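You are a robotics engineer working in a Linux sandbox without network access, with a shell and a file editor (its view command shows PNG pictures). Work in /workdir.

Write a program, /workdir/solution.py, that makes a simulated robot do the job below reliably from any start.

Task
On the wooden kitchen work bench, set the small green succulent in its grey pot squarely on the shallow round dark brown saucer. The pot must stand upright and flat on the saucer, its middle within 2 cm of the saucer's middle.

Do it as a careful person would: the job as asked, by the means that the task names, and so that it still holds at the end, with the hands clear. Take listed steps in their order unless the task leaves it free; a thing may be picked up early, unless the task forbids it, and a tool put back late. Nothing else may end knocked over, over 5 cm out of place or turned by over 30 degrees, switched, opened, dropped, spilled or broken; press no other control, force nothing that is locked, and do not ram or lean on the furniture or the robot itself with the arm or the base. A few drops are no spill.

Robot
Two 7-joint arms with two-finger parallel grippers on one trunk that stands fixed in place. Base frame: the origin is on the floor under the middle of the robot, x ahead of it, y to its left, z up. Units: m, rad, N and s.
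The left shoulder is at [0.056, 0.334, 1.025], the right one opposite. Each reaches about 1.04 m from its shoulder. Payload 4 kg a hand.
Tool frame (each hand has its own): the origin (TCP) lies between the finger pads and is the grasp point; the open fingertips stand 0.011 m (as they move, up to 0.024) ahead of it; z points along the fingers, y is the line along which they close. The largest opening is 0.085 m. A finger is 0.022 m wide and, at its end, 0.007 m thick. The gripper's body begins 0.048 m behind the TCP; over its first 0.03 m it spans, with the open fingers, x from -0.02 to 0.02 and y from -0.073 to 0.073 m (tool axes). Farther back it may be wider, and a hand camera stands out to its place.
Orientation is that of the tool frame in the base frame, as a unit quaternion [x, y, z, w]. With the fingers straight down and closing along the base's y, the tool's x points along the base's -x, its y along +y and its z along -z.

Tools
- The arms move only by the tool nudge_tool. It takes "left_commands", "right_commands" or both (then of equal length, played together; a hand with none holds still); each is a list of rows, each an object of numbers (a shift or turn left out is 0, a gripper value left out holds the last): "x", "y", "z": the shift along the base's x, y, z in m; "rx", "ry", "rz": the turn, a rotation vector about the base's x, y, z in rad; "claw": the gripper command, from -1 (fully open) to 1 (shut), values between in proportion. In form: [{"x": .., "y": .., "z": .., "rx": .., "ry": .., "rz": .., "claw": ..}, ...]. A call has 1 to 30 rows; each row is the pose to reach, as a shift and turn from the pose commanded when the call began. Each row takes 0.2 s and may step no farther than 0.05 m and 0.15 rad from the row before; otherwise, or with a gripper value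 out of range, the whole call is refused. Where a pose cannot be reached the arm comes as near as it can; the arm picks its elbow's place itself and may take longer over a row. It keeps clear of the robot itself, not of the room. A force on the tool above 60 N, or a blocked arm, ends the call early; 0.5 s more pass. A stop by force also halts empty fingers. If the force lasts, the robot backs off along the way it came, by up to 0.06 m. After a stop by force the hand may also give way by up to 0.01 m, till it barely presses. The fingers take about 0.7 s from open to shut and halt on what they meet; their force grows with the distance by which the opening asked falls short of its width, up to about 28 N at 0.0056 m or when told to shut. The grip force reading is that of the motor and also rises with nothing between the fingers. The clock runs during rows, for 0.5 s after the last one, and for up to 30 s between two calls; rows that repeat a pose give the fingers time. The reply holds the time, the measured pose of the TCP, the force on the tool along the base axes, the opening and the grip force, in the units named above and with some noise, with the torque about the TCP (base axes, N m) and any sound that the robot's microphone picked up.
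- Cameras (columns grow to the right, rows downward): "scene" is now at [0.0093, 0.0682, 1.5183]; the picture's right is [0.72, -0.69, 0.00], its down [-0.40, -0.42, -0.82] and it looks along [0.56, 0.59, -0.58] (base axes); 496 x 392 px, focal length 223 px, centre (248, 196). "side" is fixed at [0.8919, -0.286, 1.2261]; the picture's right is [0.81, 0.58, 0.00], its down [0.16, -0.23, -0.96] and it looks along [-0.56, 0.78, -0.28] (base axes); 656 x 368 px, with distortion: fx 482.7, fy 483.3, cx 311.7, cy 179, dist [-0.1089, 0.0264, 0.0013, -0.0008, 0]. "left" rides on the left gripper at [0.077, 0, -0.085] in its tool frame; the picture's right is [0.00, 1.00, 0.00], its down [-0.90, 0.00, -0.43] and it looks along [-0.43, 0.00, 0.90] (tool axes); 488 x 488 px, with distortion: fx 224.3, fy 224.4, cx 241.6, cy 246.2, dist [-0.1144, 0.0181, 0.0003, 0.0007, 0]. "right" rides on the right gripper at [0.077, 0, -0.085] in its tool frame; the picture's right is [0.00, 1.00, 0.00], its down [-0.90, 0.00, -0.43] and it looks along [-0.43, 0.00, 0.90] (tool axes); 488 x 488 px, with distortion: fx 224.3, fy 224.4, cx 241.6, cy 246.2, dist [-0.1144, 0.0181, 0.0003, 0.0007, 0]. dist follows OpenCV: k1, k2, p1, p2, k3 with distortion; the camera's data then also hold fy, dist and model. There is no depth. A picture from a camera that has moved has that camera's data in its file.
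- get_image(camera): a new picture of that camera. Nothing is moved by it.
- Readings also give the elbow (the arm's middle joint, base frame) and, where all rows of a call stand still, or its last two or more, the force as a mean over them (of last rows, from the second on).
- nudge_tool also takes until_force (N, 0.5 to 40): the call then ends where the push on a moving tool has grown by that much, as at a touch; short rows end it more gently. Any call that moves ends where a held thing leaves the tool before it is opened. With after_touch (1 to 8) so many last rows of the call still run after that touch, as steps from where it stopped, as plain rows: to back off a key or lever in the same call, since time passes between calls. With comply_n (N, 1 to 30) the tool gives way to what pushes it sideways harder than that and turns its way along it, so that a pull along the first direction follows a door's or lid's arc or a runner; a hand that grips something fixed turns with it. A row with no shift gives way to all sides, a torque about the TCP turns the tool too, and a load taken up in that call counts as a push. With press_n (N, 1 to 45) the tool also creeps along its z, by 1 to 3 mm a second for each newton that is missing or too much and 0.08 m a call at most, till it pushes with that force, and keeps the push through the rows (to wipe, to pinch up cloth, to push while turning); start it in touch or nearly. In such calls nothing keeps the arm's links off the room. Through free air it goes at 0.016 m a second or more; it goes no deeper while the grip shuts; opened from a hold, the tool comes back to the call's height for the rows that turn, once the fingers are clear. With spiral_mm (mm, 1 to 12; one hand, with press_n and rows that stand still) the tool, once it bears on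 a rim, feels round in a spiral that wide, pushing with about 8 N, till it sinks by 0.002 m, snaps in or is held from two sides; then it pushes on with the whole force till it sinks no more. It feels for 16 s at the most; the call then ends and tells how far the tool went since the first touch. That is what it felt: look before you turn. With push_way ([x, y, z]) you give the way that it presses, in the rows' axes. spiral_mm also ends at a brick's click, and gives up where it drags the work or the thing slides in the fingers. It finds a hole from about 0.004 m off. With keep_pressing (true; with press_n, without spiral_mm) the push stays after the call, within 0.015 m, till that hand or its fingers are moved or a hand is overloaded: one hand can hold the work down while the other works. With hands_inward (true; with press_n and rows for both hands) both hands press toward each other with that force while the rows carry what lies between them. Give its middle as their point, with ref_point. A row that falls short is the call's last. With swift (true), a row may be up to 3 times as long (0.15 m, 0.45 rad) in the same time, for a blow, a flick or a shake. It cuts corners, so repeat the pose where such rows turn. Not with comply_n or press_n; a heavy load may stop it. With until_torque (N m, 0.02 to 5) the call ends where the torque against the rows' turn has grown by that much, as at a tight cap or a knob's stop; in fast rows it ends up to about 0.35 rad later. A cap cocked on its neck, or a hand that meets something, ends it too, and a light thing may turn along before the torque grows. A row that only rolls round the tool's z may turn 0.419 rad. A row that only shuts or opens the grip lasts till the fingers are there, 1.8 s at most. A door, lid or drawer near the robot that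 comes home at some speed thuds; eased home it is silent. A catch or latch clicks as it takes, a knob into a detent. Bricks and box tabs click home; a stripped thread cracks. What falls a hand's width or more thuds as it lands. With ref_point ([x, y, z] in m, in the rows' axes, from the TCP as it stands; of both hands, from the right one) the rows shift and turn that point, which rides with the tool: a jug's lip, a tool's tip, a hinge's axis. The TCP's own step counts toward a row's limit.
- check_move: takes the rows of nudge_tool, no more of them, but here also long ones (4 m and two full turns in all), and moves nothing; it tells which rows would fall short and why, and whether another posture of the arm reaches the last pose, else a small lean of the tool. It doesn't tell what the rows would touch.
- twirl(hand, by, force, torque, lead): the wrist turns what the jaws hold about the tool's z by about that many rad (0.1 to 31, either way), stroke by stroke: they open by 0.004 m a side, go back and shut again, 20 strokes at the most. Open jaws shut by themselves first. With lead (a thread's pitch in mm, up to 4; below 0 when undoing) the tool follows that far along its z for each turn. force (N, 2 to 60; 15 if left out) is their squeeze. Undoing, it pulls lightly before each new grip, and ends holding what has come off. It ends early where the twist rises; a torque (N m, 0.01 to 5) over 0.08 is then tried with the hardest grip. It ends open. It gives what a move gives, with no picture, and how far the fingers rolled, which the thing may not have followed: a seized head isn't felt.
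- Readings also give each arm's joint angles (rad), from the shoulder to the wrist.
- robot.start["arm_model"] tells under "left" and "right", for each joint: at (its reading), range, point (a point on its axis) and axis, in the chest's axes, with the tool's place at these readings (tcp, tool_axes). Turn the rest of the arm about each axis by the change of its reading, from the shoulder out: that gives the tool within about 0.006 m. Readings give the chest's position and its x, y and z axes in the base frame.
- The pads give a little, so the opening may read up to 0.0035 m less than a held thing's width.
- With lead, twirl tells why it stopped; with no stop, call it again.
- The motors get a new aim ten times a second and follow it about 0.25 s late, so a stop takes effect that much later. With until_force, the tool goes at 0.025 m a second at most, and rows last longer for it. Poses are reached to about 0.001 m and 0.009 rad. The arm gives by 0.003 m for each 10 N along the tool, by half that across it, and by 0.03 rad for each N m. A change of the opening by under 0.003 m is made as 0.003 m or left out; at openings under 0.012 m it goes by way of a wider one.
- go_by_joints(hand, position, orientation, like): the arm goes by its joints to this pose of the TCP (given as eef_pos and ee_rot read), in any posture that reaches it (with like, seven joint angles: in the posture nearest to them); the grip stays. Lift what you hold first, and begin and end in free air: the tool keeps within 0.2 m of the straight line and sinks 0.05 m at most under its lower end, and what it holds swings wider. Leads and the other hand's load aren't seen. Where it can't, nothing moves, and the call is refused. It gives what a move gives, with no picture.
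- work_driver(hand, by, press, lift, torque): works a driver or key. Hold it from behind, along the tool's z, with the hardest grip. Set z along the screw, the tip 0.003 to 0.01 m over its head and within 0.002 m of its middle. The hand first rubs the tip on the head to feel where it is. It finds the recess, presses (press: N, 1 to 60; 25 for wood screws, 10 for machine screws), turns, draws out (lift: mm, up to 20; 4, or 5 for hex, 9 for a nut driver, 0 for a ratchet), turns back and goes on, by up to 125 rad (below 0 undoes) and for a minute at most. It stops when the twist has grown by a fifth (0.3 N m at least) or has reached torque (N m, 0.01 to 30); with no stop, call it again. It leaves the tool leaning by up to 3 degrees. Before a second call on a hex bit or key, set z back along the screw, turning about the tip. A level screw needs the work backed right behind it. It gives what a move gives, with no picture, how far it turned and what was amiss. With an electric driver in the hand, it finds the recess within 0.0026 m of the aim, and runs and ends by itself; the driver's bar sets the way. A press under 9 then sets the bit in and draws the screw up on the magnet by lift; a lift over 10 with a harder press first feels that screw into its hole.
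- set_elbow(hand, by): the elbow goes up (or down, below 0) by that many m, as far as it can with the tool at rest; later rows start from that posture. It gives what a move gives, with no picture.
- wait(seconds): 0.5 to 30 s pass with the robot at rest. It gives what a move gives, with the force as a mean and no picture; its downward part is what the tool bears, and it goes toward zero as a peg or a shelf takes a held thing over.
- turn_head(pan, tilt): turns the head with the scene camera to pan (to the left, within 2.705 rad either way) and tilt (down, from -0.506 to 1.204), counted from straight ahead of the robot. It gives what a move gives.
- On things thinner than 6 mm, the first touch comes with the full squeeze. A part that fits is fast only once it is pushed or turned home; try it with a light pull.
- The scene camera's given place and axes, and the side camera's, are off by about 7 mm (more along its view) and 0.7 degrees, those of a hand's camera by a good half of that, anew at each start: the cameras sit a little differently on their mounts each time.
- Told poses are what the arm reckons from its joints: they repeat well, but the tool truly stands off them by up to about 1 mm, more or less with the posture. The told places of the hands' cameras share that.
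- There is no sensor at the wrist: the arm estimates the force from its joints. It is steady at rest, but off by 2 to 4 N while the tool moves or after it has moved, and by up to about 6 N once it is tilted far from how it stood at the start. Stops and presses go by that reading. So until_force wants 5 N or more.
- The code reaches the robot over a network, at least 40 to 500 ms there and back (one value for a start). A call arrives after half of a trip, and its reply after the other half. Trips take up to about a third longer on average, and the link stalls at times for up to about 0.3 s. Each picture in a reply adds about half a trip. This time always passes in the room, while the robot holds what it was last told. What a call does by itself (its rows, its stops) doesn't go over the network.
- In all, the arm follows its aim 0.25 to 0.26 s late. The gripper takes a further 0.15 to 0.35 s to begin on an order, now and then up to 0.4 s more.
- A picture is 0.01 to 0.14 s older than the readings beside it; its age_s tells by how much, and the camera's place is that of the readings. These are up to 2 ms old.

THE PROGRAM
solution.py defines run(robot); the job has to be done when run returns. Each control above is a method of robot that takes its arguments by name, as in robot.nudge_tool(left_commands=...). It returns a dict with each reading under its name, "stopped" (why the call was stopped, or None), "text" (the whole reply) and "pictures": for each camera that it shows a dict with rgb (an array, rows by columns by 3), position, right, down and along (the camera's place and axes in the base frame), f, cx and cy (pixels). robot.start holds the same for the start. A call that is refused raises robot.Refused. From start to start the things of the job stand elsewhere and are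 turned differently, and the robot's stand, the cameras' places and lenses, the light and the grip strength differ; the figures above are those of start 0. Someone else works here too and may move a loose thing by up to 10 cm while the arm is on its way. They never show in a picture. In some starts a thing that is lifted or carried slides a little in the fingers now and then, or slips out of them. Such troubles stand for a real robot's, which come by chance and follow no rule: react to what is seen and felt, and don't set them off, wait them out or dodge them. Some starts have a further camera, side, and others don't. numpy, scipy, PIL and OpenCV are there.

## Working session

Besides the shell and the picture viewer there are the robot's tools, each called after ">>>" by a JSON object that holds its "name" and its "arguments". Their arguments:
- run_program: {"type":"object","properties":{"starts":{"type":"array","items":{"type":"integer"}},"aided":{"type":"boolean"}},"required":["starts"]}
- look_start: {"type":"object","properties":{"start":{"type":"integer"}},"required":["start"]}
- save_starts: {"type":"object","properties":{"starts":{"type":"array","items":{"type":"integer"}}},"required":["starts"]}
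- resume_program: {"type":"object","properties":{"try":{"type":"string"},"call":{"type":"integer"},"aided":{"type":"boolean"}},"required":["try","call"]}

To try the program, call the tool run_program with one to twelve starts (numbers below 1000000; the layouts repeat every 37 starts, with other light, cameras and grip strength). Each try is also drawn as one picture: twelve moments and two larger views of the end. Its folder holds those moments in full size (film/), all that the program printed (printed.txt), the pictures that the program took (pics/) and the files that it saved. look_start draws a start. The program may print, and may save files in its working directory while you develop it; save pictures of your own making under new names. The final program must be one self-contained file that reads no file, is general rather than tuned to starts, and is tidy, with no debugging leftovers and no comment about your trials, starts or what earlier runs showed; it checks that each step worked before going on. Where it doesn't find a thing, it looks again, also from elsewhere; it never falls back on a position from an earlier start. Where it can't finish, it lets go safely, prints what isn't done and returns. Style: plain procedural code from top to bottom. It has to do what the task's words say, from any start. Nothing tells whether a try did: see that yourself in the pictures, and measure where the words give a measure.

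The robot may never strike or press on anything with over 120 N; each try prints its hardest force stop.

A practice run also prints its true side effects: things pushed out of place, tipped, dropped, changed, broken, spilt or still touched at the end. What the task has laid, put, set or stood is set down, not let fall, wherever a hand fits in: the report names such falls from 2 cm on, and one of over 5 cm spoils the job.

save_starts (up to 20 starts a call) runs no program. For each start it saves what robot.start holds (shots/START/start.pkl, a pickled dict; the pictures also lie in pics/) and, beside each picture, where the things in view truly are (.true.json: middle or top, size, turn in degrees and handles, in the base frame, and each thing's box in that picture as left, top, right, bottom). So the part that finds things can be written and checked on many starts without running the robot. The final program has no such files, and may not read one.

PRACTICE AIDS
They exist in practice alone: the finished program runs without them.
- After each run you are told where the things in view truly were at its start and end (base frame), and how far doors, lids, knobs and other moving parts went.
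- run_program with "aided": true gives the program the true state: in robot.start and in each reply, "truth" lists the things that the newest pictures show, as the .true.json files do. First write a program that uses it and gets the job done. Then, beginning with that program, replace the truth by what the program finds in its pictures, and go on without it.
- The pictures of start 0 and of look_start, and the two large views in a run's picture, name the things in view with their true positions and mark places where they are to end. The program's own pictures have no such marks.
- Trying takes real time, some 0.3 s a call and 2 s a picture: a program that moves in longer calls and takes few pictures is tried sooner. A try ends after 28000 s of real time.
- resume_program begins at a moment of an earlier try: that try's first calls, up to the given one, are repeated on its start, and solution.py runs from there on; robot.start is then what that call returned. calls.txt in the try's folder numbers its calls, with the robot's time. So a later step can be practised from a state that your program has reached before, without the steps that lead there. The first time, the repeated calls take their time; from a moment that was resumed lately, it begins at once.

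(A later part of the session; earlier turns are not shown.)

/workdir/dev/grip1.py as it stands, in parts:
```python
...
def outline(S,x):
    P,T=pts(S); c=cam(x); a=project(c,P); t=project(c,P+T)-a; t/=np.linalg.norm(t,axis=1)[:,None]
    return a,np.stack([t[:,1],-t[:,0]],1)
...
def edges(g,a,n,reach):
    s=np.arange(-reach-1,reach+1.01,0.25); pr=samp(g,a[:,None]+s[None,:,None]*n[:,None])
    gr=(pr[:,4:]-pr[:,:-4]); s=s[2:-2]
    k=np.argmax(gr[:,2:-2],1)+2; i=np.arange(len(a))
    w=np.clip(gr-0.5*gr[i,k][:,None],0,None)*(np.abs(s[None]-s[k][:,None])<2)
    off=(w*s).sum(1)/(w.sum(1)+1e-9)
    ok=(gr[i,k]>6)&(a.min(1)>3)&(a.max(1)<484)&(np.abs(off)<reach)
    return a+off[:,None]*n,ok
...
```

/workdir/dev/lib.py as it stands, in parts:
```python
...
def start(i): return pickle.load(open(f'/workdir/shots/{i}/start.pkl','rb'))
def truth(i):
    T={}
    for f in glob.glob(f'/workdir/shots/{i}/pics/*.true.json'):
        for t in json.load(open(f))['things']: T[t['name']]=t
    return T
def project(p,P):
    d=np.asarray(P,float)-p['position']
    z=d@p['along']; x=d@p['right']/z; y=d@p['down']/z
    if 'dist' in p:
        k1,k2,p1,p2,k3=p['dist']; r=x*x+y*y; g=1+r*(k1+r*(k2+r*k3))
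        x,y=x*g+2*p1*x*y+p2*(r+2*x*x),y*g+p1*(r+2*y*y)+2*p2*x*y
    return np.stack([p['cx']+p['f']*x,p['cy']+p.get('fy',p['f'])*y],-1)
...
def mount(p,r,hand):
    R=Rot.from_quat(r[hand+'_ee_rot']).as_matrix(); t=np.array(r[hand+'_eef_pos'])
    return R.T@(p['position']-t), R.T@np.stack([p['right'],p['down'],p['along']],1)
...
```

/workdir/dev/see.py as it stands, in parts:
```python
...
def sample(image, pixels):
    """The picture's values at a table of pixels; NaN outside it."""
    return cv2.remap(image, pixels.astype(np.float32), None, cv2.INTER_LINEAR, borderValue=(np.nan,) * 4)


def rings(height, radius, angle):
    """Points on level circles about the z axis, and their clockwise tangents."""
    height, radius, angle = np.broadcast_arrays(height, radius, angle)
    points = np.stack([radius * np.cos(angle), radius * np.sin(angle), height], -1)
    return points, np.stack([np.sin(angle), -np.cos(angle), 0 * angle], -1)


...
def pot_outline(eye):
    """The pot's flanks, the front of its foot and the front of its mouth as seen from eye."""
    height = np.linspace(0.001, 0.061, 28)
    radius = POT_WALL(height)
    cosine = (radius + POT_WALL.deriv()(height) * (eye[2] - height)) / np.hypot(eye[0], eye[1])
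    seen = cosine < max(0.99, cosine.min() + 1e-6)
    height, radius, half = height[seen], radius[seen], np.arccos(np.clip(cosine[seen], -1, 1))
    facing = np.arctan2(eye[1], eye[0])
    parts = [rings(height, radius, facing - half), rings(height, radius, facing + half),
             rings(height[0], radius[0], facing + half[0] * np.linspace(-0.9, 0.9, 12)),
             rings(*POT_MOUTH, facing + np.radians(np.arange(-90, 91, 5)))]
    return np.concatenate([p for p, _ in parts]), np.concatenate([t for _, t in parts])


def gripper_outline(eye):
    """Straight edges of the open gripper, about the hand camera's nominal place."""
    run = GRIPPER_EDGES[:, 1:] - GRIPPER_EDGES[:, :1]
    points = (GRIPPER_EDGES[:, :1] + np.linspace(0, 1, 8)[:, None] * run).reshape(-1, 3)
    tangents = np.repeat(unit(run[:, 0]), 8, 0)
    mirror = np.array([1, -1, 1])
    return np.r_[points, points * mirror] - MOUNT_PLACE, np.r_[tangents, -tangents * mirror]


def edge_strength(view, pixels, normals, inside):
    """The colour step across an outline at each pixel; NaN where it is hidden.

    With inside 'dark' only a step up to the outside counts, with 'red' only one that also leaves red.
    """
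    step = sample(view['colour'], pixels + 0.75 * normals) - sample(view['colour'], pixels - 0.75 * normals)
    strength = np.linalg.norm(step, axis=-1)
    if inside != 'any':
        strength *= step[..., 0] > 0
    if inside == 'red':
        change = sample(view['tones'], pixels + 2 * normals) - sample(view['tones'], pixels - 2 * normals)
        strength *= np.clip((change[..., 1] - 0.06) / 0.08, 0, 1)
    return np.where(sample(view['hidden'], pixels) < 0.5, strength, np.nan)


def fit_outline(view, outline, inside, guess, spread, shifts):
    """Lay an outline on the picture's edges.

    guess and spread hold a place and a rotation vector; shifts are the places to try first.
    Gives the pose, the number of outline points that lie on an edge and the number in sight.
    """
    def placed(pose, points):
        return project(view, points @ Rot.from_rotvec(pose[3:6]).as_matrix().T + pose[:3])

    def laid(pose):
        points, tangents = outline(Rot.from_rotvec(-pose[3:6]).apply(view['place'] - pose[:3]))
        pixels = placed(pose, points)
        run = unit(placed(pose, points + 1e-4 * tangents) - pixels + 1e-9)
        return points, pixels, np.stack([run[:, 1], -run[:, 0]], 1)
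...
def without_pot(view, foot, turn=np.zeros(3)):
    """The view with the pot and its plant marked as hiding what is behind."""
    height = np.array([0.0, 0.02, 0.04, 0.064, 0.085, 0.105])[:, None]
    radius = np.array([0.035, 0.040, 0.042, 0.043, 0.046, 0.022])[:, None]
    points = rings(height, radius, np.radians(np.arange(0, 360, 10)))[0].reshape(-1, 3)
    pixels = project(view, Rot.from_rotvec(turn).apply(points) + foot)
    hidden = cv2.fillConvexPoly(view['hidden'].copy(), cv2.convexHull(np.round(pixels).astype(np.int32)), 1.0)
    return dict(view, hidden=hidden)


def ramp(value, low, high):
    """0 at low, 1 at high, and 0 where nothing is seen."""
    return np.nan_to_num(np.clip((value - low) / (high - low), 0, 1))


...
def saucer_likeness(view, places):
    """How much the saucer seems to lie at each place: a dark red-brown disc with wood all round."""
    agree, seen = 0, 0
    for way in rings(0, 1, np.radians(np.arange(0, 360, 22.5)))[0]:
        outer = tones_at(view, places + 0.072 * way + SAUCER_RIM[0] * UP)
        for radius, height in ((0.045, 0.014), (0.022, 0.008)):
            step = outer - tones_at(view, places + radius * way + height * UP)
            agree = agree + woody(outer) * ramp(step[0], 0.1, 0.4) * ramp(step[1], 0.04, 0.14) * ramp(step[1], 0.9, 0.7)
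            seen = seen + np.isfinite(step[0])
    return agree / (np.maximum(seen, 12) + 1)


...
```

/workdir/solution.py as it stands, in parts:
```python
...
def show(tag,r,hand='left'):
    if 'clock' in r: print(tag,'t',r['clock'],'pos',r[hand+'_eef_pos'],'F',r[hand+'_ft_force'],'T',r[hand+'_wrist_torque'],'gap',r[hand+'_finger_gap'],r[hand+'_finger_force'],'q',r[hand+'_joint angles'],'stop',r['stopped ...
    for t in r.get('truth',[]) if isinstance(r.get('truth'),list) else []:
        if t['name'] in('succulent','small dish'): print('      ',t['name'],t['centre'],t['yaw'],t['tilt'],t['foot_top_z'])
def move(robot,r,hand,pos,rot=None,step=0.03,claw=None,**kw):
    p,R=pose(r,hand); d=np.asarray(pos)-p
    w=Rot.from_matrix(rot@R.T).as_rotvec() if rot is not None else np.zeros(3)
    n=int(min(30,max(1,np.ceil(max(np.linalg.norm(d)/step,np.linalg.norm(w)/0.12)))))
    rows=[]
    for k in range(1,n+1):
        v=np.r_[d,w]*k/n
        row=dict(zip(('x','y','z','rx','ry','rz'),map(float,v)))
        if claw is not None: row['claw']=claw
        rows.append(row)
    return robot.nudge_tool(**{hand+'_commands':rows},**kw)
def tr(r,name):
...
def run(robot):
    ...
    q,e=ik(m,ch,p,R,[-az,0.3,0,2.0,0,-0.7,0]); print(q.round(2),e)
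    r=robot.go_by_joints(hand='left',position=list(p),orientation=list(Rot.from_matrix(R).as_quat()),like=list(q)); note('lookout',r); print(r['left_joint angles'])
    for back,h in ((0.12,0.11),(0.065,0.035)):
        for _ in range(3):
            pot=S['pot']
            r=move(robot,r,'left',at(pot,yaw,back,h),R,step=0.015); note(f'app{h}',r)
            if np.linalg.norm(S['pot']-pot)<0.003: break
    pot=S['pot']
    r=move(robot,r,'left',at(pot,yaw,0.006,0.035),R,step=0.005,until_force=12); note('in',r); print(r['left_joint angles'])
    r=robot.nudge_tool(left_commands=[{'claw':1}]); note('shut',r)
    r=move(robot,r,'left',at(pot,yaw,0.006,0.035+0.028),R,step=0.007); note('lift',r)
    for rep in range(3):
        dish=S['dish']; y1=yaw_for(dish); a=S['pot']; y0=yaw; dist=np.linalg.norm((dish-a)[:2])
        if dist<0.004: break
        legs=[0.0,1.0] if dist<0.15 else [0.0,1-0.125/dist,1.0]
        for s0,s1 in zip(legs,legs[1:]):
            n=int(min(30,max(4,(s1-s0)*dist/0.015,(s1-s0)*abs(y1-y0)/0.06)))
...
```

```bash
cd /workdir && cp solution.py dev/old_aided.py && cat > dev/src.py <<'E'
"""Set the succulent on the saucer.

One hand takes the pot from the side, carries it low over the bench and lowers it into the saucer. The head
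camera finds both things roughly; the hand camera measures them by their outlines and checks the result.
"""
import cv2
import numpy as np
from numpy.linalg import norm
from scipy.spatial.transform import Rotation as Rot

UP = np.array([0.0, 0.0, 1.0])
LEVEL = np.array([1.0, 1.0, 0.0])
BENCH = 0.85

# The things: the pot wall's radius by height; height and radius of its mouth and of the saucer's rim.
POT_WALL = np.poly1d([4.85, -3.73, 0.3268, 0.0336])
POT_MOUTH = (0.0640, 0.0380)
SAUCER_RIM = (0.0164, 0.0545)
SAUCER_FLOOR = 0.0055
APART = 0.105  # from middle to middle: the pot is clear of the saucer

# The robot. The hand camera's mount and one half of the open gripper are in the tool frame.
SIDES = {'left': 1, 'right': -1}
SHOULDERS = {hand: np.array([0.056, 0.334 * side, 1.025]) for hand, side in SIDES.items()}
WRIST_TO_TCP = 0.31
WRIST_REACH = (0.335, 0.705)
MOUNT_PLACE = np.array([0.0765, 0.0, -0.084])
MOUNT_AXES = Rot.from_euler('YZ', [-25.5, 90], degrees=True).as_matrix()
GRIPPER_EDGES = 1e-3 * np.array([
    [[9.5, -42.6, 11.7], [-9.5, -42.6, 11.5]], [[-10.9, -42.6, 8.0], [-11.1, -42.6, -23.0]],
    [[10.4, -47.6, 9.3], [10.1, -42.0, 9.0]], [[16.9, -27.9, -68.2], [17.1, -38.5, -55.7]],
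    [[-11.2, -61.1, -42.1], [-11.4, -58.3, -64.4]], [[12.2, -72.5, -46.1], [12.0, -73.5, -39.0]],
    [[9.7, -14.7, -47.5], [9.8, -8.4, -47.6]], [[9.8, -7.4, -47.7], [10.0, -0.9, -49.6]],
    [[6.9, -55.7, -20.4], [6.9, -55.8, -1.2]], [[7.1, -66.3, -32.6], [7.0, -61.6, -30.8]]])
GRIPPER_BORDER = 1e-3 * np.array([
    [10, -16, -48], [8, -17, -49], [8, -24, -54], [17, -29, -46], [-11, -41, -26], [-11, -41, 11], [11, -41, 10],
    [11, -50, 10], [7, -56, -21], [12, -69, -32], [12, -74, -46], [12, -74, -80], [12, -30, -85]])

# The moves. A station is the TCP's distance behind a thing's axis and its height over the thing's foot.
PITCH = np.radians(25)
LOOKOUT = (0.12, 0.24)
APPROACH = (LOOKOUT, (0.12, 0.15), (0.11, 0.11), (0.09, 0.075), (0.065, 0.05))
GRIP = (0.006, 0.037)
HELD_GAP = (0.076, 0.0845)
CARRY_HEIGHT = 0.027
HEAD_POSES = ((0.2, 0.75), (0.7, 0.7), (-0.3, 0.7), (0.2, 0.45))
ATTEMPTS = 12


# ---------------------------------------------------------------- cameras

def unit(v):
    return v / norm(v, axis=-1, keepdims=True)


def heading(yaw):
    return np.stack([np.cos(yaw), np.sin(yaw), 0 * yaw], -1)


def bearing(v):
    return np.arctan2(v[1], v[0])


def distance(a, b):
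    """The level distance between two places."""
    return norm(a[:2] - b[:2])


def lattice(reach, step, depth=0.0):
    across = np.arange(-reach, reach + 1e-6, step)
    return np.stack(np.meshgrid(across, across, np.arange(-depth, depth + 1e-6, step)), -1).reshape(-1, 3)


def make_view(picture):
    """A picture's colours and its told camera. Tones are log brightness, green over red and blue over red."""
    colour = cv2.GaussianBlur(picture['rgb'].astype(np.float32), (0, 0), 0.7)
    red, green, blue = np.log(colour + 12).transpose(2, 0, 1)
    return {'place': np.array(picture['position']),
            'axes': np.stack([picture['right'], picture['down'], picture['along']], 1),
            'focal': np.array([picture['f'], picture.get('fy', picture['f'])]),
            'centre': np.array([picture['cx'], picture['cy']]),
            'dist': picture.get('dist', np.zeros(5)),
            'colour': colour,
            'tones': np.dstack([(red + green + blue) / 3, green - red, blue - red]),
            'hidden': np.zeros(red.shape, np.float32)}


def project(view, points):
    local = (points - view['place']) @ view['axes']
    depth = np.maximum(local[..., 2], 1e-3)
    x, y = np.clip(local[..., 0] / depth, -9, 9), np.clip(local[..., 1] / depth, -9, 9)
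    k1, k2, p1, p2, k3 = view['dist']
    r2 = x * x + y * y
    gain = 1 + r2 * (k1 + r2 * (k2 + r2 * k3))
    bent = [x * gain + 2 * p1 * x * y + p2 * (r2 + 2 * x * x), y * gain + 2 * p2 * x * y + p1 * (r2 + 2 * y * y)]
    return view['centre'] + view['focal'] * np.stack(bent, -1)


def sample(image, pixels):
    """The picture's values at a table of pixels; NaN outside it."""
    return cv2.remap(image, pixels.astype(np.float32), None, cv2.INTER_LINEAR, borderValue=(np.nan,) * 4)


def placed(pose, points):
    """Points of a thing whose pose is a place and a rotation vector."""
    return points @ Rot.from_rotvec(pose[3:6]).as_matrix().T + pose[:3]


def upright(place):
    return np.r_[place, 0, 0, 0]


# ---------------------------------------------------------------- rough search by colour

def ramp(value, low, high):
    """0 at low, 1 at high, and 0 where nothing is seen."""
    return np.nan_to_num(np.clip((value - low) / (high - low), 0, 1))


def tones_at(view, points):
    pixels = project(view, points)
    tones = sample(view['tones'], pixels)
    tones[sample(view['hidden'], pixels) > 0.5] = np.nan
    return tones


def leafy(tones):
    return ramp(tones[..., 1], 0.08, 0.22) * ramp(tones[..., 1] - tones[..., 2], 0.0, 0.08)


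def woody(tones):
    return ramp(tones[..., 2], -0.12, -0.25) * ramp(tones[..., 1], 0.1, 0.03) * ramp(tones[..., 1], -0.6, -0.45)


def pot_likeness(view, places):
    """How much the pot seems to stand at each place: green on top, grey below, wood on both sides."""
    ahead = unit((places - view['place']) * LEVEL)
    aside = np.cross(UP, ahead)

    def probe(*offsets):
        return np.array([tones_at(view, places + a * ahead + s * aside + h * UP) for a, s, h in offsets])

    plant = probe((0, 0, 0.098), (0, 0, 0.085), (-0.015, 0, 0.083), (0, -0.026, 0.08), (0, 0.026, 0.08),
                  (0.01, -0.014, 0.09), (0.01, 0.014, 0.09))
    wall = probe((-0.04, 0, 0.035), (-0.041, 0, 0.05), (-0.035, -0.02, 0.045), (-0.035, 0.02, 0.045))
    around = probe(*[(0, s, h) for s in (-0.056, 0.056) for h in (0.03, 0.055, 0.085)])
    grey = ramp(wall[..., 2] - np.fmin.reduce(around[..., 2]), 0.1, 0.35) * (1 - leafy(wall))
    bare = np.maximum(woody(around), 0.6 * (1 - leafy(around)))
    return leafy(plant).mean(0) * (0.4 + 0.6 * grey.mean(0)) * bare.mean(0) ** 2


def saucer_likeness(view, places):
    """How much the saucer seems to lie at each place: a dark red-brown disc with wood all round."""
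    agree, seen = 0, 0
    for way in heading(np.radians(np.arange(0, 360, 22.5))):
        outer = tones_at(view, places + 0.072 * way + SAUCER_RIM[0] * UP)
        for radius, height in ((0.045, 0.014), (0.022, 0.008)):
            darker, redder, _ = np.moveaxis(outer - tones_at(view, places + radius * way + height * UP), -1, 0)
            agree = agree + woody(outer) * ramp(darker, 0.1, 0.4) * ramp(redder, 0.04, 0.14) * ramp(redder, 0.9, 0.7)
            seen = seen + np.isfinite(darker)
    return agree / (np.maximum(seen, 12) + 1)


def search(view, likeness, centre, reach, step, allowed=None):
    """The likeliest place on the bench within reach of centre, and how likely it is."""
    places = np.r_[centre[:2], BENCH] + lattice(reach, step)
    places = places.reshape(int(np.sqrt(len(places))), -1, 3)
    score = cv2.GaussianBlur(likeness(view, places), (0, 0), 0.8)
    if allowed:
        score *= allowed(places)
    best = np.unravel_index(np.argmax(score), score.shape)
    return places[best], score[best]


# ---------------------------------------------------------------- fine measure by outline

def rings(height, radius, angle):
    """Points on level circles about the z axis, and their clockwise tangents."""
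    height, radius, angle = np.broadcast_arrays(height, radius, angle)
    return radius[..., None] * heading(angle) + height[..., None] * UP, np.cross(heading(angle), UP)


def saucer_outline(eye):
    return rings(*SAUCER_RIM, np.radians(np.arange(0, 360, 1.5)))


def pot_outline(eye):
    """The pot's flanks, the front of its foot and the front of its mouth as seen from eye."""
    height = np.linspace(0.001, 0.061, 28)
    radius = POT_WALL(height)
    cosine = (radius + POT_WALL.deriv()(height) * (eye[2] - height)) / norm(eye[:2])
    seen = cosine < max(0.99, cosine.min() + 1e-6)
    height, radius, half = height[seen], radius[seen], np.arccos(np.clip(cosine[seen], -1, 1))
    facing = bearing(eye)
    parts = [rings(height, radius, facing - half), rings(height, radius, facing + half),
             rings(height[0], radius[0], facing + half[0] * np.linspace(-0.9, 0.9, 12)),
             rings(*POT_MOUTH, facing + np.radians(np.arange(-90, 91, 5)))]
    return np.concatenate([p for p, _ in parts]), np.concatenate([t for _, t in parts])


def gripper_outline(eye):
    """Straight edges of the open gripper, about the hand camera's nominal place."""
    run = GRIPPER_EDGES[:, 1:] - GRIPPER_EDGES[:, :1]
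    points = (GRIPPER_EDGES[:, :1] + np.linspace(0, 1, 8)[:, None] * run).reshape(-1, 3)
    tangents = np.repeat(unit(run[:, 0]), 8, 0)
    mirror = np.array([1, -1, 1])
    return np.r_[points, points * mirror] - MOUNT_PLACE, np.r_[tangents, -tangents * mirror]


def edge_strength(view, pixels, normals, inside):
    """The colour step across an outline at each pixel; NaN where it is hidden.

    With inside 'dark' only a step up to the outside counts, with 'red' only one that also leaves red.
    """
    step = sample(view['colour'], pixels + 0.75 * normals) - sample(view['colour'], pixels - 0.75 * normals)
    strength = norm(step, axis=-1)
    if inside != 'any':
        strength *= step[..., 0] > 0
    if inside == 'red':
        change = sample(view['tones'], pixels + 2 * normals) - sample(view['tones'], pixels - 2 * normals)
        strength *= np.clip((change[..., 1] - 0.06) / 0.08, 0, 1)
    return np.where(sample(view['hidden'], pixels) < 0.5, strength, np.nan)


def fit_outline(view, outline, inside, guess, spread, shifts):
    """Lay an outline on the picture's edges.

    guess is a pose, spread its uncertainty, and shifts are the offsets from it to try first.
    Gives the pose, the number of outline points that lie on an edge and the number in sight.
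    """
    def laid(pose):
        points, tangents = outline(Rot.from_rotvec(-pose[3:6]).apply(view['place'] - pose[:3]))
        pixels = project(view, placed(pose, points))
        run = unit(project(view, placed(pose, points + 1e-4 * tangents)) - pixels + 1e-9)
        return points, pixels, np.stack([run[:, 1], -run[:, 0]], 1)

    guess, spread = np.r_[guess, 0], np.r_[spread, 0.3]  # the last value is the edges' common offset in pixels
    points, _, normals = laid(guess)
    tried = project(view, placed(guess, points) + shifts[:, None])
    near = [edge_strength(view, tried + s * normals, normals, inside) for s in (-1.2, 0, 1.2)]
    score = np.nansum(np.sqrt(np.minimum(np.mean(near, 0), 60)), 1)
    pose = guess + np.r_[shifts[np.argmax(score)], 0, 0, 0, 0]

    for reach in (4, 3, 2, 2):
        points, pixels, normals = laid(pose)
        steps = np.arange(-reach - 1, reach + 1.01, 0.25)
        strength = edge_strength(view, pixels[:, None] + steps[:, None] * normals[:, None], normals[:, None], inside)
        in_sight = np.isfinite(strength[:, np.abs(steps) <= 2]).all(1)
        strength = np.nan_to_num(strength)
        peak = np.argmax(strength * np.exp(-0.5 * (steps / reach) ** 2), 1)
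        top = strength[np.arange(len(peak)), peak]
        mass = np.maximum(strength - 0.6 * top[:, None], 0) * (np.abs(steps - steps[peak, None]) < 1.6)
        offset = mass @ steps / (mass.sum(1) + 1e-9)
        found = in_sight & (top > 8) & (top > 1.3 * strength[:, [0, -1]].min(1))
        edge = (pixels + offset[:, None] * normals)[found]

        def misses(pose):
            return ((project(view, placed(pose, points[found])) - edge) * normals[found]).sum(1) + pose[6]

        for _ in range(4):
            miss = misses(pose)
            slope = np.stack([(misses(pose + 1e-4 * d) - miss) / 1e-4 for d in np.diag(spread)], 1)
            weight = 4 / (1 + (miss / (0.25 * reach)) ** 2)
            pose = pose - spread * np.linalg.solve(slope.T @ (weight[:, None] * slope) + np.eye(7),
                                                   slope.T @ (weight * miss) + (pose - guess) / spread)
    return pose[:6], int((np.abs(misses(pose)) < 0.8).sum()), int(in_sight.sum())


def calibrate(picture):
    """The hand camera's true mount, from the open gripper's outline."""
    view = dict(make_view(picture), place=np.zeros(3), axes=MOUNT_AXES)
    pose, hits, _ = fit_outline(view, gripper_outline, 'dark', np.zeros(6), [0.004] * 3 + [0.006] * 3,
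                                lattice(0.0105, 0.0015, 0.0105))
    back = Rot.from_rotvec(-pose[3:]).as_matrix()
    return {'place': MOUNT_PLACE - back @ pose[:3], 'axes': back @ MOUNT_AXES, 'hits': hits}


def without_leaves(view):
    tones = view['tones']
    leaves = (tones[..., 1] > 0.17) & (tones[..., 1] > tones[..., 2] + 0.05)
    return dict(view, hidden=np.maximum(view['hidden'], cv2.dilate(leaves.astype(np.float32), np.ones((3, 3)))))


def without_pot(view, pot):
    """The view with the pot and its plant marked as hiding what is behind."""
    height = np.array([0.0, 0.02, 0.04, 0.064, 0.085, 0.105])[:, None]
    radius = np.array([0.035, 0.040, 0.042, 0.043, 0.046, 0.022])[:, None]
    points = placed(pot, rings(height, radius, np.radians(np.arange(0, 360, 10)))[0].reshape(-1, 3))
    points = points[(points - view['place']) @ view['axes'][:, 2] > 0.01]
    if not len(points):
        return view
    hull = cv2.convexHull(np.round(project(view, points)).astype(np.int32))
    return dict(view, hidden=cv2.fillConvexPoly(view['hidden'].copy(), hull, 1.0))


def measure_pot(view, near, saucer):
    """The pose of the standing pot's foot, or None. By the saucer it may be raised and may lean."""
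    place, score = search(view, pot_likeness, near, 0.16, 0.004)
    if score < 0.3:
        return None
    view = without_leaves(view)
    fits = [fit_outline(view, pot_outline, 'any', upright(place), [0.01, 0.01, 5e-4, 1e-3, 1e-3, 1e-6],
                        lattice(0.024, 0.0015))]
    if distance(fits[0][0], saucer) < APART:
        tipping = np.cross(UP, unit((fits[0][0][:3] - saucer) * LEVEL))
        fits = [fit_outline(view, pot_outline, 'any', np.r_[fits[0][0][:2], BENCH + height, lean * tipping],
                            [0.01, 0.01, 0.003, 0.07, 0.07, 1e-6], lattice(0.018, 0.0015))
                for height, lean in ((SAUCER_FLOOR, 0), (0.011, -0.15), (0.018, 0), (0.011, 0.3))]
    pose, hits, in_sight = max(fits, key=lambda fit: fit[1] + 8 * (fit is fits[0]))
    return pose if hits >= max(35, 0.5 * in_sight) else None


def fit_saucer(view, place, inside):
    pose, hits, in_sight = fit_outline(view, saucer_outline, inside, upright(place),
                                       [0.02, 0.02, 5e-4, 1e-3, 1e-3, 1e-6], lattice(0.012, 0.001))
    return np.r_[pose[:2], BENCH], hits, in_sight


def measure_saucer(view, near, pot):
    """The saucer's place, where a good part of its rim shows, or None."""
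    view = without_pot(view, pot)
    place, hits, in_sight = fit_saucer(view, near, 'red')
    if hits < max(60, 0.65 * in_sight):
        place, score = search(view, saucer_likeness, near, 0.16, 0.004)
        place, hits, in_sight = fit_saucer(view, place, 'red') if score > 0.5 else (None, 0, 0)
    return place if hits >= max(60, 0.65 * in_sight) else None


def glimpse_saucer(view, near, pot):
    """The saucer's place from the bits of rim that show beside the pot held over it, or None."""
    place, hits, in_sight = fit_saucer(without_pot(view, pot), near, 'dark')
    return place if hits >= max(14, 0.7 * in_sight) else None


def leaf_spots(view, pot):
    """Pixels well inside the held plant."""
    radius = np.array([0.008, 0.016, 0.023, 0.029, 0.035])[:, None]
    dome = rings(0.098 - 15 * radius ** 2, radius, np.radians(np.arange(0, 360, 15)))[0].reshape(-1, 3)
    pixels = project(view, placed(pot, dome)).astype(np.float32)
    green = np.nan_to_num(sample(cv2.blur(leafy(view['tones']), (19, 19)), pixels[None])[0])
    return pixels[np.argsort(-green)[:40]]


def leaf_drift(before, now, spots):
    """How many pixels the spots have moved between two pictures of the hand camera."""
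    bright = [np.log(view['colour'][..., 1] + 12) for view in (before, now)]
    detail = [np.clip(128 + 300 * (b - cv2.GaussianBlur(b, (0, 0), 2)), 0, 255).astype(np.uint8) for b in bright]
    moved = cv2.calcOpticalFlowPyrLK(*detail, spots, None, winSize=(19, 19), maxLevel=3)[0]
    return np.median(norm(moved - spots, axis=1))


# ---------------------------------------------------------------- moving

def grip_axes(yaw):
    """The tool's axes: fingers pitched down along yaw, closing level, the camera on top."""
    along = np.cos(PITCH) * heading(yaw) - np.sin(PITCH) * UP
    across = np.cross(heading(yaw), UP)
    return np.stack([np.cross(across, along), across, along], -1)


def station(place, yaw, offset):
    return place[..., :3] - offset[0] * heading(yaw) + offset[1] * UP


def wrist_offset(hand, tcp, yaw):
    """From the shoulder to the wrist."""
    return tcp - WRIST_TO_TCP * grip_axes(yaw)[..., 2] - SHOULDERS[hand]


def row(shift, turn):
    return dict(zip(('x', 'y', 'z', 'rx', 'ry', 'rz'), map(float, np.r_[shift, turn])))


def note(job, reply):
    """Keep the working hand's readings."""
    job['tcp'] = np.array(reply[job['hand'] + '_eef_pos'])
    job['axes'] = Rot.from_quat(reply[job['hand'] + '_ee_rot']).as_matrix()
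    job['gap'] = reply[job['hand'] + '_finger_gap']
    job['stopped'] = reply['stopped']


def move(job, place, step, yaw=None, **guard):
    """Ease the tool straight to place, by about step a row; True if it got there."""
    job['yaw'] = job['yaw'] if yaw is None else yaw
    shift = place - job['tcp']
    turn = Rot.from_matrix(grip_axes(job['yaw']) @ job['axes'].T).as_rotvec()
    count = int(np.clip(max(norm(shift) / step, norm(turn) / 0.05) + 1, 2, 29))
    shares = np.r_[0.5 - 0.5 * np.cos(np.linspace(0, np.pi, count + 1)[1:]), 1]
    rows = [row(share * shift, share * turn) for share in shares]
    note(job, job['robot'].nudge_tool(**{job['hand'] + '_commands': rows}, **guard))
    return not job['stopped'] and norm(place - job['tcp']) < 0.005


def claw(job, value):
    note(job, job['robot'].nudge_tool(**{job['hand'] + '_commands': [{'claw': value}]}))
    job['shut'] = value > 0


def park(job):
    """Swing both arms out to the sides, clear of the head's view and of each other."""
    commands = {}
    for hand, side in SIDES.items():
        tcp = np.array(job['robot'].start[hand + '_eef_pos'])
        out = tcp - SHOULDERS[hand]
        commands[hand + '_commands'] = []
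        for share in np.linspace(0, 1, 31)[1:]:
            swing = share * (side * np.radians(80) - bearing(out))
            radius = np.interp(share, [0, 0.5], [norm(out[:2]), 0.37])
            height = np.interp(share, [0, 0.33], [out[2], 0.155])
            place = SHOULDERS[hand] + radius * heading(bearing(out) + swing) + height * UP
            commands[hand + '_commands'].append(row(place - tcp, swing * UP))
    job['parked'] = job['robot'].nudge_tool(**commands)


def stow(job):
    """Take the working hand back to where it was parked."""
    hand, parked = job['hand'], job['parked']
    if hand:
        rise(job)
        job['robot'].go_by_joints(hand=hand, position=parked[hand + '_eef_pos'], orientation=parked[hand + '_ee_rot'],
                                  like=parked[hand + '_joint angles'])
        job['hand'] = None


def rise(job):
    """Take the empty hand up and back from whatever it is near."""
    climb = BENCH + LOOKOUT[1] - job['tcp'][2]
    if climb > 0.01:
        move(job, job['tcp'] + climb * (UP - 0.25 * heading(job['yaw'])), 0.02)


def travel(job, hand, place, yaw):
    """Bring an empty hand to a place high over the bench."""
    if hand == job['hand']:
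        rise(job)
        if move(job, place, 0.025, yaw):
            return
    else:
        stow(job)
    elbow_up = [-bearing(wrist_offset(hand, place, yaw)) * SIDES[hand], 0.5, 0, 1.7, 0, -0.5, 0]
    reply = job['robot'].go_by_joints(hand=hand, position=place.tolist(), like=elbow_up,
                                      orientation=Rot.from_matrix(grip_axes(yaw)).as_quat().tolist())
    job.update(hand=hand, yaw=yaw)
    note(job, reply)


def look(job):
    """A view from the working hand, with its camera truly placed and the gripper masked."""
    hand = job['hand']
    picture = job['robot'].get_image(camera=hand)['pictures'][hand]
    if job['gap'] > HELD_GAP[1] and job['mounts'][hand]['hits'] < 135:
        job['mounts'][hand] = max(job['mounts'][hand], calibrate(picture), key=lambda mount: mount['hits'])
    view = make_view(picture)
    job['axes'] = axes = view['axes'] @ MOUNT_AXES.T
    job['tcp'] = tcp = view['place'] - axes @ MOUNT_PLACE
    view.update(place=tcp + axes @ job['mounts'][hand]['place'], axes=axes @ job['mounts'][hand]['axes'])
    border = np.r_[GRIPPER_BORDER[::-1], GRIPPER_BORDER * [1, -1, 1]]
    border = np.linspace(border, np.roll(border, -1, 0), 6, axis=1).reshape(-1, 3)
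    cv2.fillPoly(view['hidden'], [np.round(project(view, tcp + border @ axes.T)).astype(np.int32)], 1.0)
    view['hidden'] = cv2.dilate(view['hidden'], np.ones((5, 5)))
    return view


# ---------------------------------------------------------------- planning

def choose_yaws(hand, start, end, first=None):
    """The hand's yaws at start and at end that keep the wrist in easy reach, and by how much they fail to."""
    yaws = np.radians(np.arange(-90, 91, 3.0))
    at_start, at_end = np.meshgrid(yaws if first is None else [first], yaws)
    strain = 0
    for share in np.linspace(0, 1, 5):
        yaw, place = at_start + share * (at_end - at_start), start[:3] + share * (end[:3] - start[:3])
        for offset in (LOOKOUT, APPROACH[2], APPROACH[-1], GRIP):
            reach = norm(wrist_offset(hand, station(place, yaw, offset), yaw), axis=-1)
            strain = np.maximum(strain, np.abs(reach - np.clip(reach, *WRIST_REACH)))
    cost = 100 * strain + 0.3 * np.abs(at_end - at_start)
    for yaw, place in ((at_start, start), (at_end, end)):
        cost = cost + np.abs(yaw - bearing(place[:3] - SHOULDERS[hand])) + 0.6 * np.abs(yaw) + 0.2 * SIDES[hand] * yaw
    best = np.unravel_index(np.argmin(cost), cost.shape)
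    return at_start[best], at_end[best], strain[best]


def choose_hand(job, start, end):
    """The hand for the way from start to end and its yaws, or None. The hand at work is kept if it can do."""
    for hand in sorted(SIDES, key=lambda hand: hand != job['hand']):
        first, last, strain = choose_yaws(hand, start, end)
        if strain < 0.015:
            return hand, first, last
    return None


# ---------------------------------------------------------------- the steps of the job

def survey_views(job):
    """Views of the whole bench: from the head, then from a hand held high."""
    stow(job)
    for pan, tilt in HEAD_POSES:
        job['robot'].turn_head(pan=pan, tilt=tilt)
        yield make_view(job['robot'].get_image(camera='scene')['pictures']['scene'])
    for yaw in np.radians([35, 0, -35]):
        travel(job, 'left', SHOULDERS['left'] + 0.55 * heading(yaw) + 0.175 * UP, yaw)
        yield look(job)


def survey(job):
    """Find roughly whichever thing has no known place; True if both have one then."""
    wanted = {'pot': (pot_likeness, 0.65), 'saucer': (saucer_likeness, 0.78)}
    best = {name: (None, 0.35) for name in wanted if job[name] is None}

    def allowed(places):
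        reach = np.min([norm((places - shoulder) * LEVEL, axis=-1) for shoulder in SHOULDERS.values()], 0)
        fresh = [norm(places - place, axis=-1) > 0.06 for place in job['ruled_out']]
        return (places[..., 0] > 0.25) * (reach < 1.08) * np.where(np.all(fresh, 0), 1, 0.5)

    for view in survey_views(job):
        for name in best:
            found = search(view, wanted[name][0], np.array([0.65, 0.0]), 1.2, 0.008, allowed)
            best[name] = max(best[name], found, key=lambda pair: pair[1])
        if all(score > wanted[name][1] for name, (_, score) in best.items()):
            break
    for name, (place, _) in best.items():
        job[name] = upright(place) if name == 'pot' and place is not None else place
    return job['pot'] is not None and job['saucer'] is not None


def rule_out(job, name):
    print(f'The {name} is not where it was thought to be; looking again.')
    job['ruled_out'].append(np.r_[job[name][:2], BENCH])
    job[name] = None


def examine_saucer(job):
    """Measure the saucer from above; True if it is there."""
    for back in (0.0, 0.06):
        choice = choose_hand(job, job['pot'], job['saucer']) or choose_hand(job, job['saucer'], job['saucer'])
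        if not choice:
            break
        hand, _, yaw = choice
        travel(job, hand, station(job['saucer'], yaw, LOOKOUT) + back * (UP - 0.5 * heading(yaw)), yaw)
        view = look(job)
        pot = measure_pot(view, job['pot'], job['saucer'])
        saucer = measure_saucer(view, job['saucer'], job['pot'] if pot is None else pot)
        if saucer is not None:
            job.update(saucer=saucer, saucer_measured=True)
            return True
    rule_out(job, 'saucer')
    return False


def approach(job):
    """Come down to just before the pot, measuring it at each station; True if the hand stands there."""
    stage = misses = 0
    for _ in range(20):
        place = np.r_[job['pot'][:2], BENCH]
        if stage == 0:
            choice = choose_hand(job, place, job['saucer']) or choose_hand(job, place, place)
            if not choice:
                break
            travel(job, choice[0], station(place, choice[1], LOOKOUT) + 0.05 * misses * UP, choice[1])
            arrived = True
        else:
            guard = {'until_force': 10} if APPROACH[stage][1] < 0.1 else {}
            arrived = move(job, station(place, job['yaw'], APPROACH[stage]), 0.012, **guard)
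        pot = measure_pot(look(job), place, job['saucer'])
        if pot is None:
            misses += stage == 0
            if misses == 2:
                break
            stage = 0
            continue
        job['pot'], moved = pot, distance(pot, place)
        if not arrived or moved > (0.015 if stage else 0.05):
            stage = 0
        elif stage < len(APPROACH) - 1:
            stage += 1
        elif moved < 0.004:
            return True
    rule_out(job, 'pot')
    return False


def seated(job):
    """Whether the pot, as last measured, stands flat in the saucer's middle."""
    pot = job['pot']
    return distance(pot, job['saucer']) < 0.006 and norm(pot[3:5]) < np.radians(2.2)


def held_pot(job):
    """The pose of the pot in the hand."""
    turn = Rot.from_matrix(job['axes'])
    return np.r_[job['tcp'] + turn.apply(job['hold']['foot']), (turn * job['hold']['turn']).as_rotvec()]


def take_pot(job):
    """Slide the fingers round the pot and shut them; True if they hold it."""
    pot, ahead = job['pot'], heading(job['yaw'])
    if not move(job, placed(pot, GRIP[1] * UP) - GRIP[0] * ahead, 0.005, until_force=12):
        return False
    claw(job, 1)
    if not HELD_GAP[0] < job['gap'] < HELD_GAP[1]:
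        return False
    view = look(job)
    pot = np.r_[job['tcp'] + GRIP[0] * ahead - placed(pot, GRIP[1] * UP) + pot[:3], pot[3:]]
    fit, hits, _ = fit_outline(without_leaves(view), pot_outline, 'any', pot, [0.005, 0.005, 5e-4, 1e-3, 1e-3, 1e-6],
                               np.outer(np.arange(-0.006, 0.012, 0.0005), ahead))
    if hits >= 25:
        pot[:3] += (fit[:3] - pot[:3]) @ ahead * ahead
    back = Rot.from_matrix(job['axes']).inv()
    job['hold'] = {'foot': back.apply(pot[:3] - job['tcp']), 'turn': back * Rot.from_rotvec(pot[3:]),
                   'view': view, 'spots': leaf_spots(view, pot)}
    return True


def carry_to(job, foot, step, yaw=None, **guard):
    return move(job, job['tcp'] + foot - held_pot(job)[:3], step, yaw, **guard)


def check_hold(job):
    """A new view, and how many pixels the plant has slid in it since it was taken; inf if it is gone."""
    view = look(job)
    drift = leaf_drift(job['hold']['view'], view, job['hold']['spots'])
    return view, drift if job['gap'] > HELD_GAP[0] - 0.01 else np.inf


def carry(job):
    """Carry the pot low, a short leg at a time, till it hangs over the saucer's middle; True if it does."""
    carry_to(job, np.r_[held_pot(job)[:2], BENCH + CARRY_HEIGHT], 0.005)
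    for _ in range(24):
        view, job['drift'] = check_hold(job)
        pot = held_pot(job)
        if job['drift'] > 6 or job['stopped'] or norm(pot[3:5]) > np.radians(6):
            return False
        saucer = measure_saucer(view, job['saucer'], pot)
        if saucer is None and distance(pot, job['saucer']) < 0.01:
            saucer = glimpse_saucer(view, job['saucer'], pot)
            if saucer is None and job['saucer_doubts'] < 2:
                job.update(saucer_measured=False, saucer_doubts=job['saucer_doubts'] + 1)
                return False
        job['saucer'] = job['saucer'] if saucer is None else saucer
        way = distance(pot, job['saucer'])
        if way < 0.0012:
            return True
        share = min(1, np.clip(way - APART, 0.037, 0.1) / way)
        foot = np.r_[pot[:2] + share * (job['saucer'] - pot[:3])[:2], BENCH + CARRY_HEIGHT]
        yaw = job['yaw']
        if way > 0.02:
            yaw += share * (choose_yaws(job['hand'], np.r_[pot[:2], BENCH], job['saucer'], yaw)[1] - yaw)
        if not carry_to(job, foot, 0.01 if way > APART + 0.01 else 0.007, yaw):
            return False
    return False


def lower(job):
    """Lower the pot till it bears on something; the height of its foot then."""
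    carry_to(job, np.r_[held_pot(job)[:2], BENCH - 0.005], 0.002, until_force=6)
    return held_pot(job)[2] - BENCH


def put_aside(job):
    """Stand the pot down where it can be taken anew: in the saucer's middle or clear of it."""
    pot = held_pot(job)
    way, clear = distance(pot, job['saucer']), APART if job['saucer_measured'] else 0.2
    if job['gap'] > HELD_GAP[0] - 0.01 and way < clear and (way > 0.012 or not job['saucer_measured']):
        home = (job['home'] - job['saucer']) * LEVEL
        height = BENCH + CARRY_HEIGHT + min(0.02, 0.001 * job['drift'])
        carry_to(job, np.r_[pot[:2], height], 0.005)
        carry_to(job, job['saucer'] * LEVEL + unit(home) * min(norm(home), clear + 0.01) + height * UP, 0.007)
    lower(job)


def let_go(job):
    """Open the fingers and draw them back, level."""
    job['pot'] = upright(np.r_[(job['tcp'] + GRIP[0] * heading(job['yaw']))[:2], BENCH])
    claw(job, -1)
    move(job, job['tcp'] - 0.06 * heading(job['yaw']), 0.006)


def inspect(job):
    """Measure the pot and the saucer from just before them; True if both are seen and the pot is seated."""
    view = look(job)
    pot = measure_pot(view, job['pot'], job['saucer'])
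    saucer = None if pot is None else measure_saucer(view, job['saucer'], pot)
    if saucer is None:
        job['saucer_measured'] = False
        return False
    job.update(pot=pot, saucer=saucer)
    return seated(job)


def do_job(job):
    """Gives None when the job is done, else what is amiss."""
    park(job)
    for _ in range(ATTEMPTS):
        if job['pot'] is None or job['saucer'] is None:
            job['saucer_measured'] &= job['saucer'] is not None
            if not survey(job):
                return 'the pot was not found' if job['pot'] is None else 'the saucer was not found'
        if not (job['saucer_measured'] or examine_saucer(job)) or not approach(job):
            continue
        if distance(job['pot'], job['saucer']) > APART or job['home'] is None:
            job['home'] = job['pot'][:3]
        elif inspect(job):
            return None
        if not take_pot(job):
            print('The fingers did not get hold of the pot; trying again.')
            let_go(job)
        elif not carry(job):
            print('The pot has moved in the fingers or the way is in doubt; setting it down to start afresh.')
            put_aside(job)
            let_go(job)
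        else:
            lower(job)
            let_go(job)
            if inspect(job):
                return None
            print('The pot is not seen to stand flat in the middle; trying again.')
    return 'the pot does not stand flat in the middle of the saucer'


def run(robot):
    nominal = {'place': MOUNT_PLACE, 'axes': MOUNT_AXES, 'hits': 90}
    job = {'robot': robot, 'hand': None, 'shut': False, 'mounts': dict.fromkeys(SIDES, nominal), 'pot': None,
           'saucer': None, 'home': None, 'saucer_measured': False, 'saucer_doubts': 0, 'ruled_out': []}
    try:
        amiss = do_job(job)
    except robot.Refused as refusal:
        amiss = f'a move was refused ({refusal})'
    if job['shut']:
        put_aside(job)
        let_go(job)
    if job['hand']:
        rise(job)
    print(f'Not done: {amiss}.' if amiss else 'Done: the pot stands flat in the middle of the saucer.')
E
cat > dev/wrap.py <<'E'


# ======================= development wrapper (not part of the final program) =======================
import pickle as _pk, time as _time, traceback as _tb
_LOG=[]; _S={'pot':None,'dish':None,'t':0,'depth':0,'pic':-1,'job':None}; _LINES=[]
def _f(x,k=1000,n=1): return 'None' if x is None else str(np.round(k*np.asarray(x,float),n).tolist())
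def _say(*a): _LINES.append(f"{_S['t']:6.1f} "+'  '*_S['depth']+' '.join(map(str,a)))
class _Proxy:
    def __init__(s,r): s._r=r; s.start=r.start; s.Refused=r.Refused
    def __getattr__(s,name):
        def call(**kw):
            if _HOOK: kw=_HOOK(name,kw) or kw
            r=getattr(s._r,name)(**kw); _S['t']=r.get('clock',_S['t'])
            if name=='get_image':
                T={t['name']:t for t in r.get('truth',[])}
                for k,n in(('pot','succulent'),('dish','small dish')):
                    if n in T: _S[k]=T[n]
                _S['pic']=len(_LOG); j=_S['job']; p=T.get('succulent'); d=T.get('small dish')
                _LOG.append(dict(cam=kw['camera'],pic=r['pictures'][kw['camera']],pot=p,dish=d,lastpot=_S['pot'],lastdish=_S['dish'],t=_S['t'],stack=list(_STACK),shut=j and j['shut']))
                _say('PIC',_S['pic'],kw['camera'],'pot',p and (p['centre'],p['tilt'],p['foot_top_z'][0]),'dish',d and (d['centre'],d['tilt']))
            else:
                h=kw.get('hand') or ('right' if 'right_commands' in kw and 'left_commands' not in kw else 'left')
                if name!='turn_head': _say(name,len(kw.get(h+'_commands',[])),h[0],_f(r[h+'_eef_pos'],1,4),'F',r[h+'_ft_force'],'gap',r[h+'_finger_gap'],('STOP '+r['stopped'][:90]) if r['stopped'] else '','SHORT' if 'out of reach' in r['text'] else '',('q '+_f(r[h+'_joint angles'],1,2)) if name=='go_by_joints' or len(kw.get(h+'_commands',[]))==1 else '', 'SOUND' if 'thud' in r['text'] or 'microphone' in r['text'] else '')
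            return r
        return call
_STACK=[]; _HOOK=None
def _tp():
    p=_S['pot']; return None if p is None else np.r_[p['centre'][:2],p['foot_top_z'][0]]
def _td():
    d=_S['dish']; return None if d is None else np.r_[d['centre'][:2],0.85]
def _err(x,t): return _f(x) if x is None or t is None else 'err '+_f(x[:3]-t)
def _wrap(name,show=None,head=False):
    f=globals()[name]
    def g(*a,**k):
        if a and isinstance(a[0],dict) and 'robot' in a[0]: _S['job']=a[0]
        if head: _say('>',name)
        _S['depth']+=head; _STACK.append(name)
        try: r=f(*a,**k)
        finally: _S['depth']-=head; _STACK.pop()
        if show: _say(name,show(r,*a))
        elif head and r is not None: _say('<',name,r)
        return r
    globals()[name]=g
for _n in 'park stow survey examine_saucer approach take_pot carry lower put_aside let_go inspect'.split(): _wrap(_n,head=True)
_wrap('calibrate',lambda r,*a:(_f(r['place']),r['hits']))
_wrap('search',lambda r,v,l,*a:(l.__name__[:3],_err(r[0],_tp() if l is pot_likeness else _td()),round(float(r[1]),2)))
_wrap('fit_outline',lambda r,v,o,ins,*a:(o.__name__[:3],ins,_err(r[0],{'pot':_tp(),'sau':_td(),'gri':None}[o.__name__[:3]]) if o is not gripper_outline else '',_f(r[0][3:5],57.3) if o is pot_outline else '',r[1],r[2]))
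_wrap('measure_pot',lambda r,*a:(_err(r,_tp()),r is not None and _f(r[3:5],57.3)))
_wrap('measure_saucer',lambda r,*a:_err(r,_td()))
_wrap('glimpse_saucer',lambda r,*a:_err(r,_td()))
_wrap('check_hold',lambda r,j:('drift',round(float(r[1]),1),'held',_err(held_pot(j),_tp())))
_wrap('choose_hand',lambda r,*a:r and (r[0],_f(r[1:],57.3,0)))
_run=run
def run(robot):
    t0=_time.process_time()
    try: _run(_Proxy(robot))
    except Exception: print(_tb.format_exc()[-1200:])
    p,d=_S['pot'],_S['dish']
    print('t',_S['t'],'cpu',round(_time.process_time()-t0),'pics',len(_LOG))
    open('trace.txt','w').write('\n'.join(_LINES)+'\n'); _pk.dump(_LOG,open('log.pkl','wb'))
E
cat > dev/build.sh <<'E'
#!/bin/sh
cd /workdir
if [ "$1" = final ]; then cp dev/src.py solution.py; else cat dev/src.py dev/wrap.py $1 > solution.py; fi
python3 -c "import ast,sys; ast.parse(open('/workdir/solution.py').read())" && wc -l solution.py
E
chmod +x dev/build.sh; dev/build.sh
cat > /tmp/y.py <<'E'
import sys; sys.path.insert(0,'/workdir/dev')
from lib import start,truth
from src import *
import time
for i in range(20):
    T=truth(i); P=np.r_[T['succulent']['centre'][:2],.85]; D=np.r_[T['small dish']['centre'][:2],.85]; t0=time.time()
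    print(i,P[:2],D[:2],[(h,np.round(np.array(choose_yaws(h,P,D))*[57.3,57.3,1000]).tolist()) for h in SIDES],round(time.time()-t0,2))
E
python3 /tmp/y.py
```

```text
793 solution.py
0 [0.56 0.83] [0.57 0.28] [('left', [0.0, -48.0, 0.0]), ('right', [66.0, 51.0, 271.0])] 0.03
1 [0.53 0.68] [0.5  0.41] [('left', [0.0, -39.0, 0.0]), ('right', [63.0, 60.0, 130.0])] 0.03
2 [0.96 0.18] [ 0.65 -0.21] [('left', [-9.0, -42.0, 0.0]), ('right', [30.0, 36.0, 47.0])] 0.02
3 [0.47 0.65] [0.6  0.46] [('left', [-3.0, -24.0, 0.0]), ('right', [66.0, 54.0, 75.0])] 0.03
4 [0.94 0.1 ] [ 0.68 -0.14] [('left', [-15.0, -36.0, 0.0]), ('right', [24.0, -6.0, 0.0])] 0.03
5 [0.99 0.19] [ 0.73 -0.08] [('left', [-9.0, -30.0, 0.0]), ('right', [30.0, 21.0, 79.0])] 0.02
6 [0.91 0.16] [ 0.73 -0.15] [('left', [-12.0, -36.0, 0.0]), ('right', [30.0, 0.0, 0.0])] 0.02
7 [0.97 0.06] [ 0.79 -0.01] [('left', [-15.0, -24.0, 0.0]), ('right', [24.0, 24.0, 3.0])] 0.02
8 [0.95 0.12] [ 0.59 -0.18] [('left', [-15.0, -42.0, 0.0]), ('right', [27.0, -18.0, 9.0])] 0.02
9 [1.01 0.21] [ 0.73 -0.17] [('left', [-6.0, -36.0, 0.0]), ('right', [30.0, 15.0, 105.0])] 0.03
10 [0.8  0.05] [ 0.64 -0.18] [('left', [-21.0, -39.0, 0.0]), ('right', [27.0, 45.0, 0.0])] 0.02
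11 [ 0.75 -0.05] [ 0.61 -0.21] [('left', [-30.0, -45.0, 0.0]), ('right', [15.0, -24.0, 0.0])] 0.02
12 [0.44 0.49] [0.51 0.34] [('left', [-36.0, -48.0, 0.0]), ('right', [63.0, 57.0, 0.0])] 0.02
13 [ 0.82 -0.09] [ 0.64 -0.17] [('left', [-30.0, -39.0, 0.0]), ('right', [18.0, -15.0, 0.0])] 0.02
14 [0.89 0.04] [ 0.7  -0.15] [('left', [-18.0, -36.0, 0.0]), ('right', [24.0, -3.0, 0.0])] 0.02
15 [ 0.9  -0.02] [ 0.7  -0.14] [('left', [-24.0, -36.0, 0.0]), ('right', [18.0, -3.0, 0.0])] 0.03
16 [0.83 0.08] [ 0.84 -0.09] [('left', [-18.0, -27.0, 0.0]), ('right', [27.0, 18.0, 0.0])] 0.03
17 [0.65 0.8 ] [0.56 0.28] [('left', [0.0, -48.0, 0.0]), ('right', [63.0, 51.0, 290.0])] 0.03
18 [0.81 0.26] [ 0.8  -0.21] [('left', [-6.0, -36.0, 0.0]), ('right', [36.0, 9.0, 0.0])] 0.02
19 [0.84 0.09] [ 0.59 -0.12] [('left', [-18.0, -27.0, 0.0]), ('right', [27.0, -12.0, 0.0])] 0.02
```

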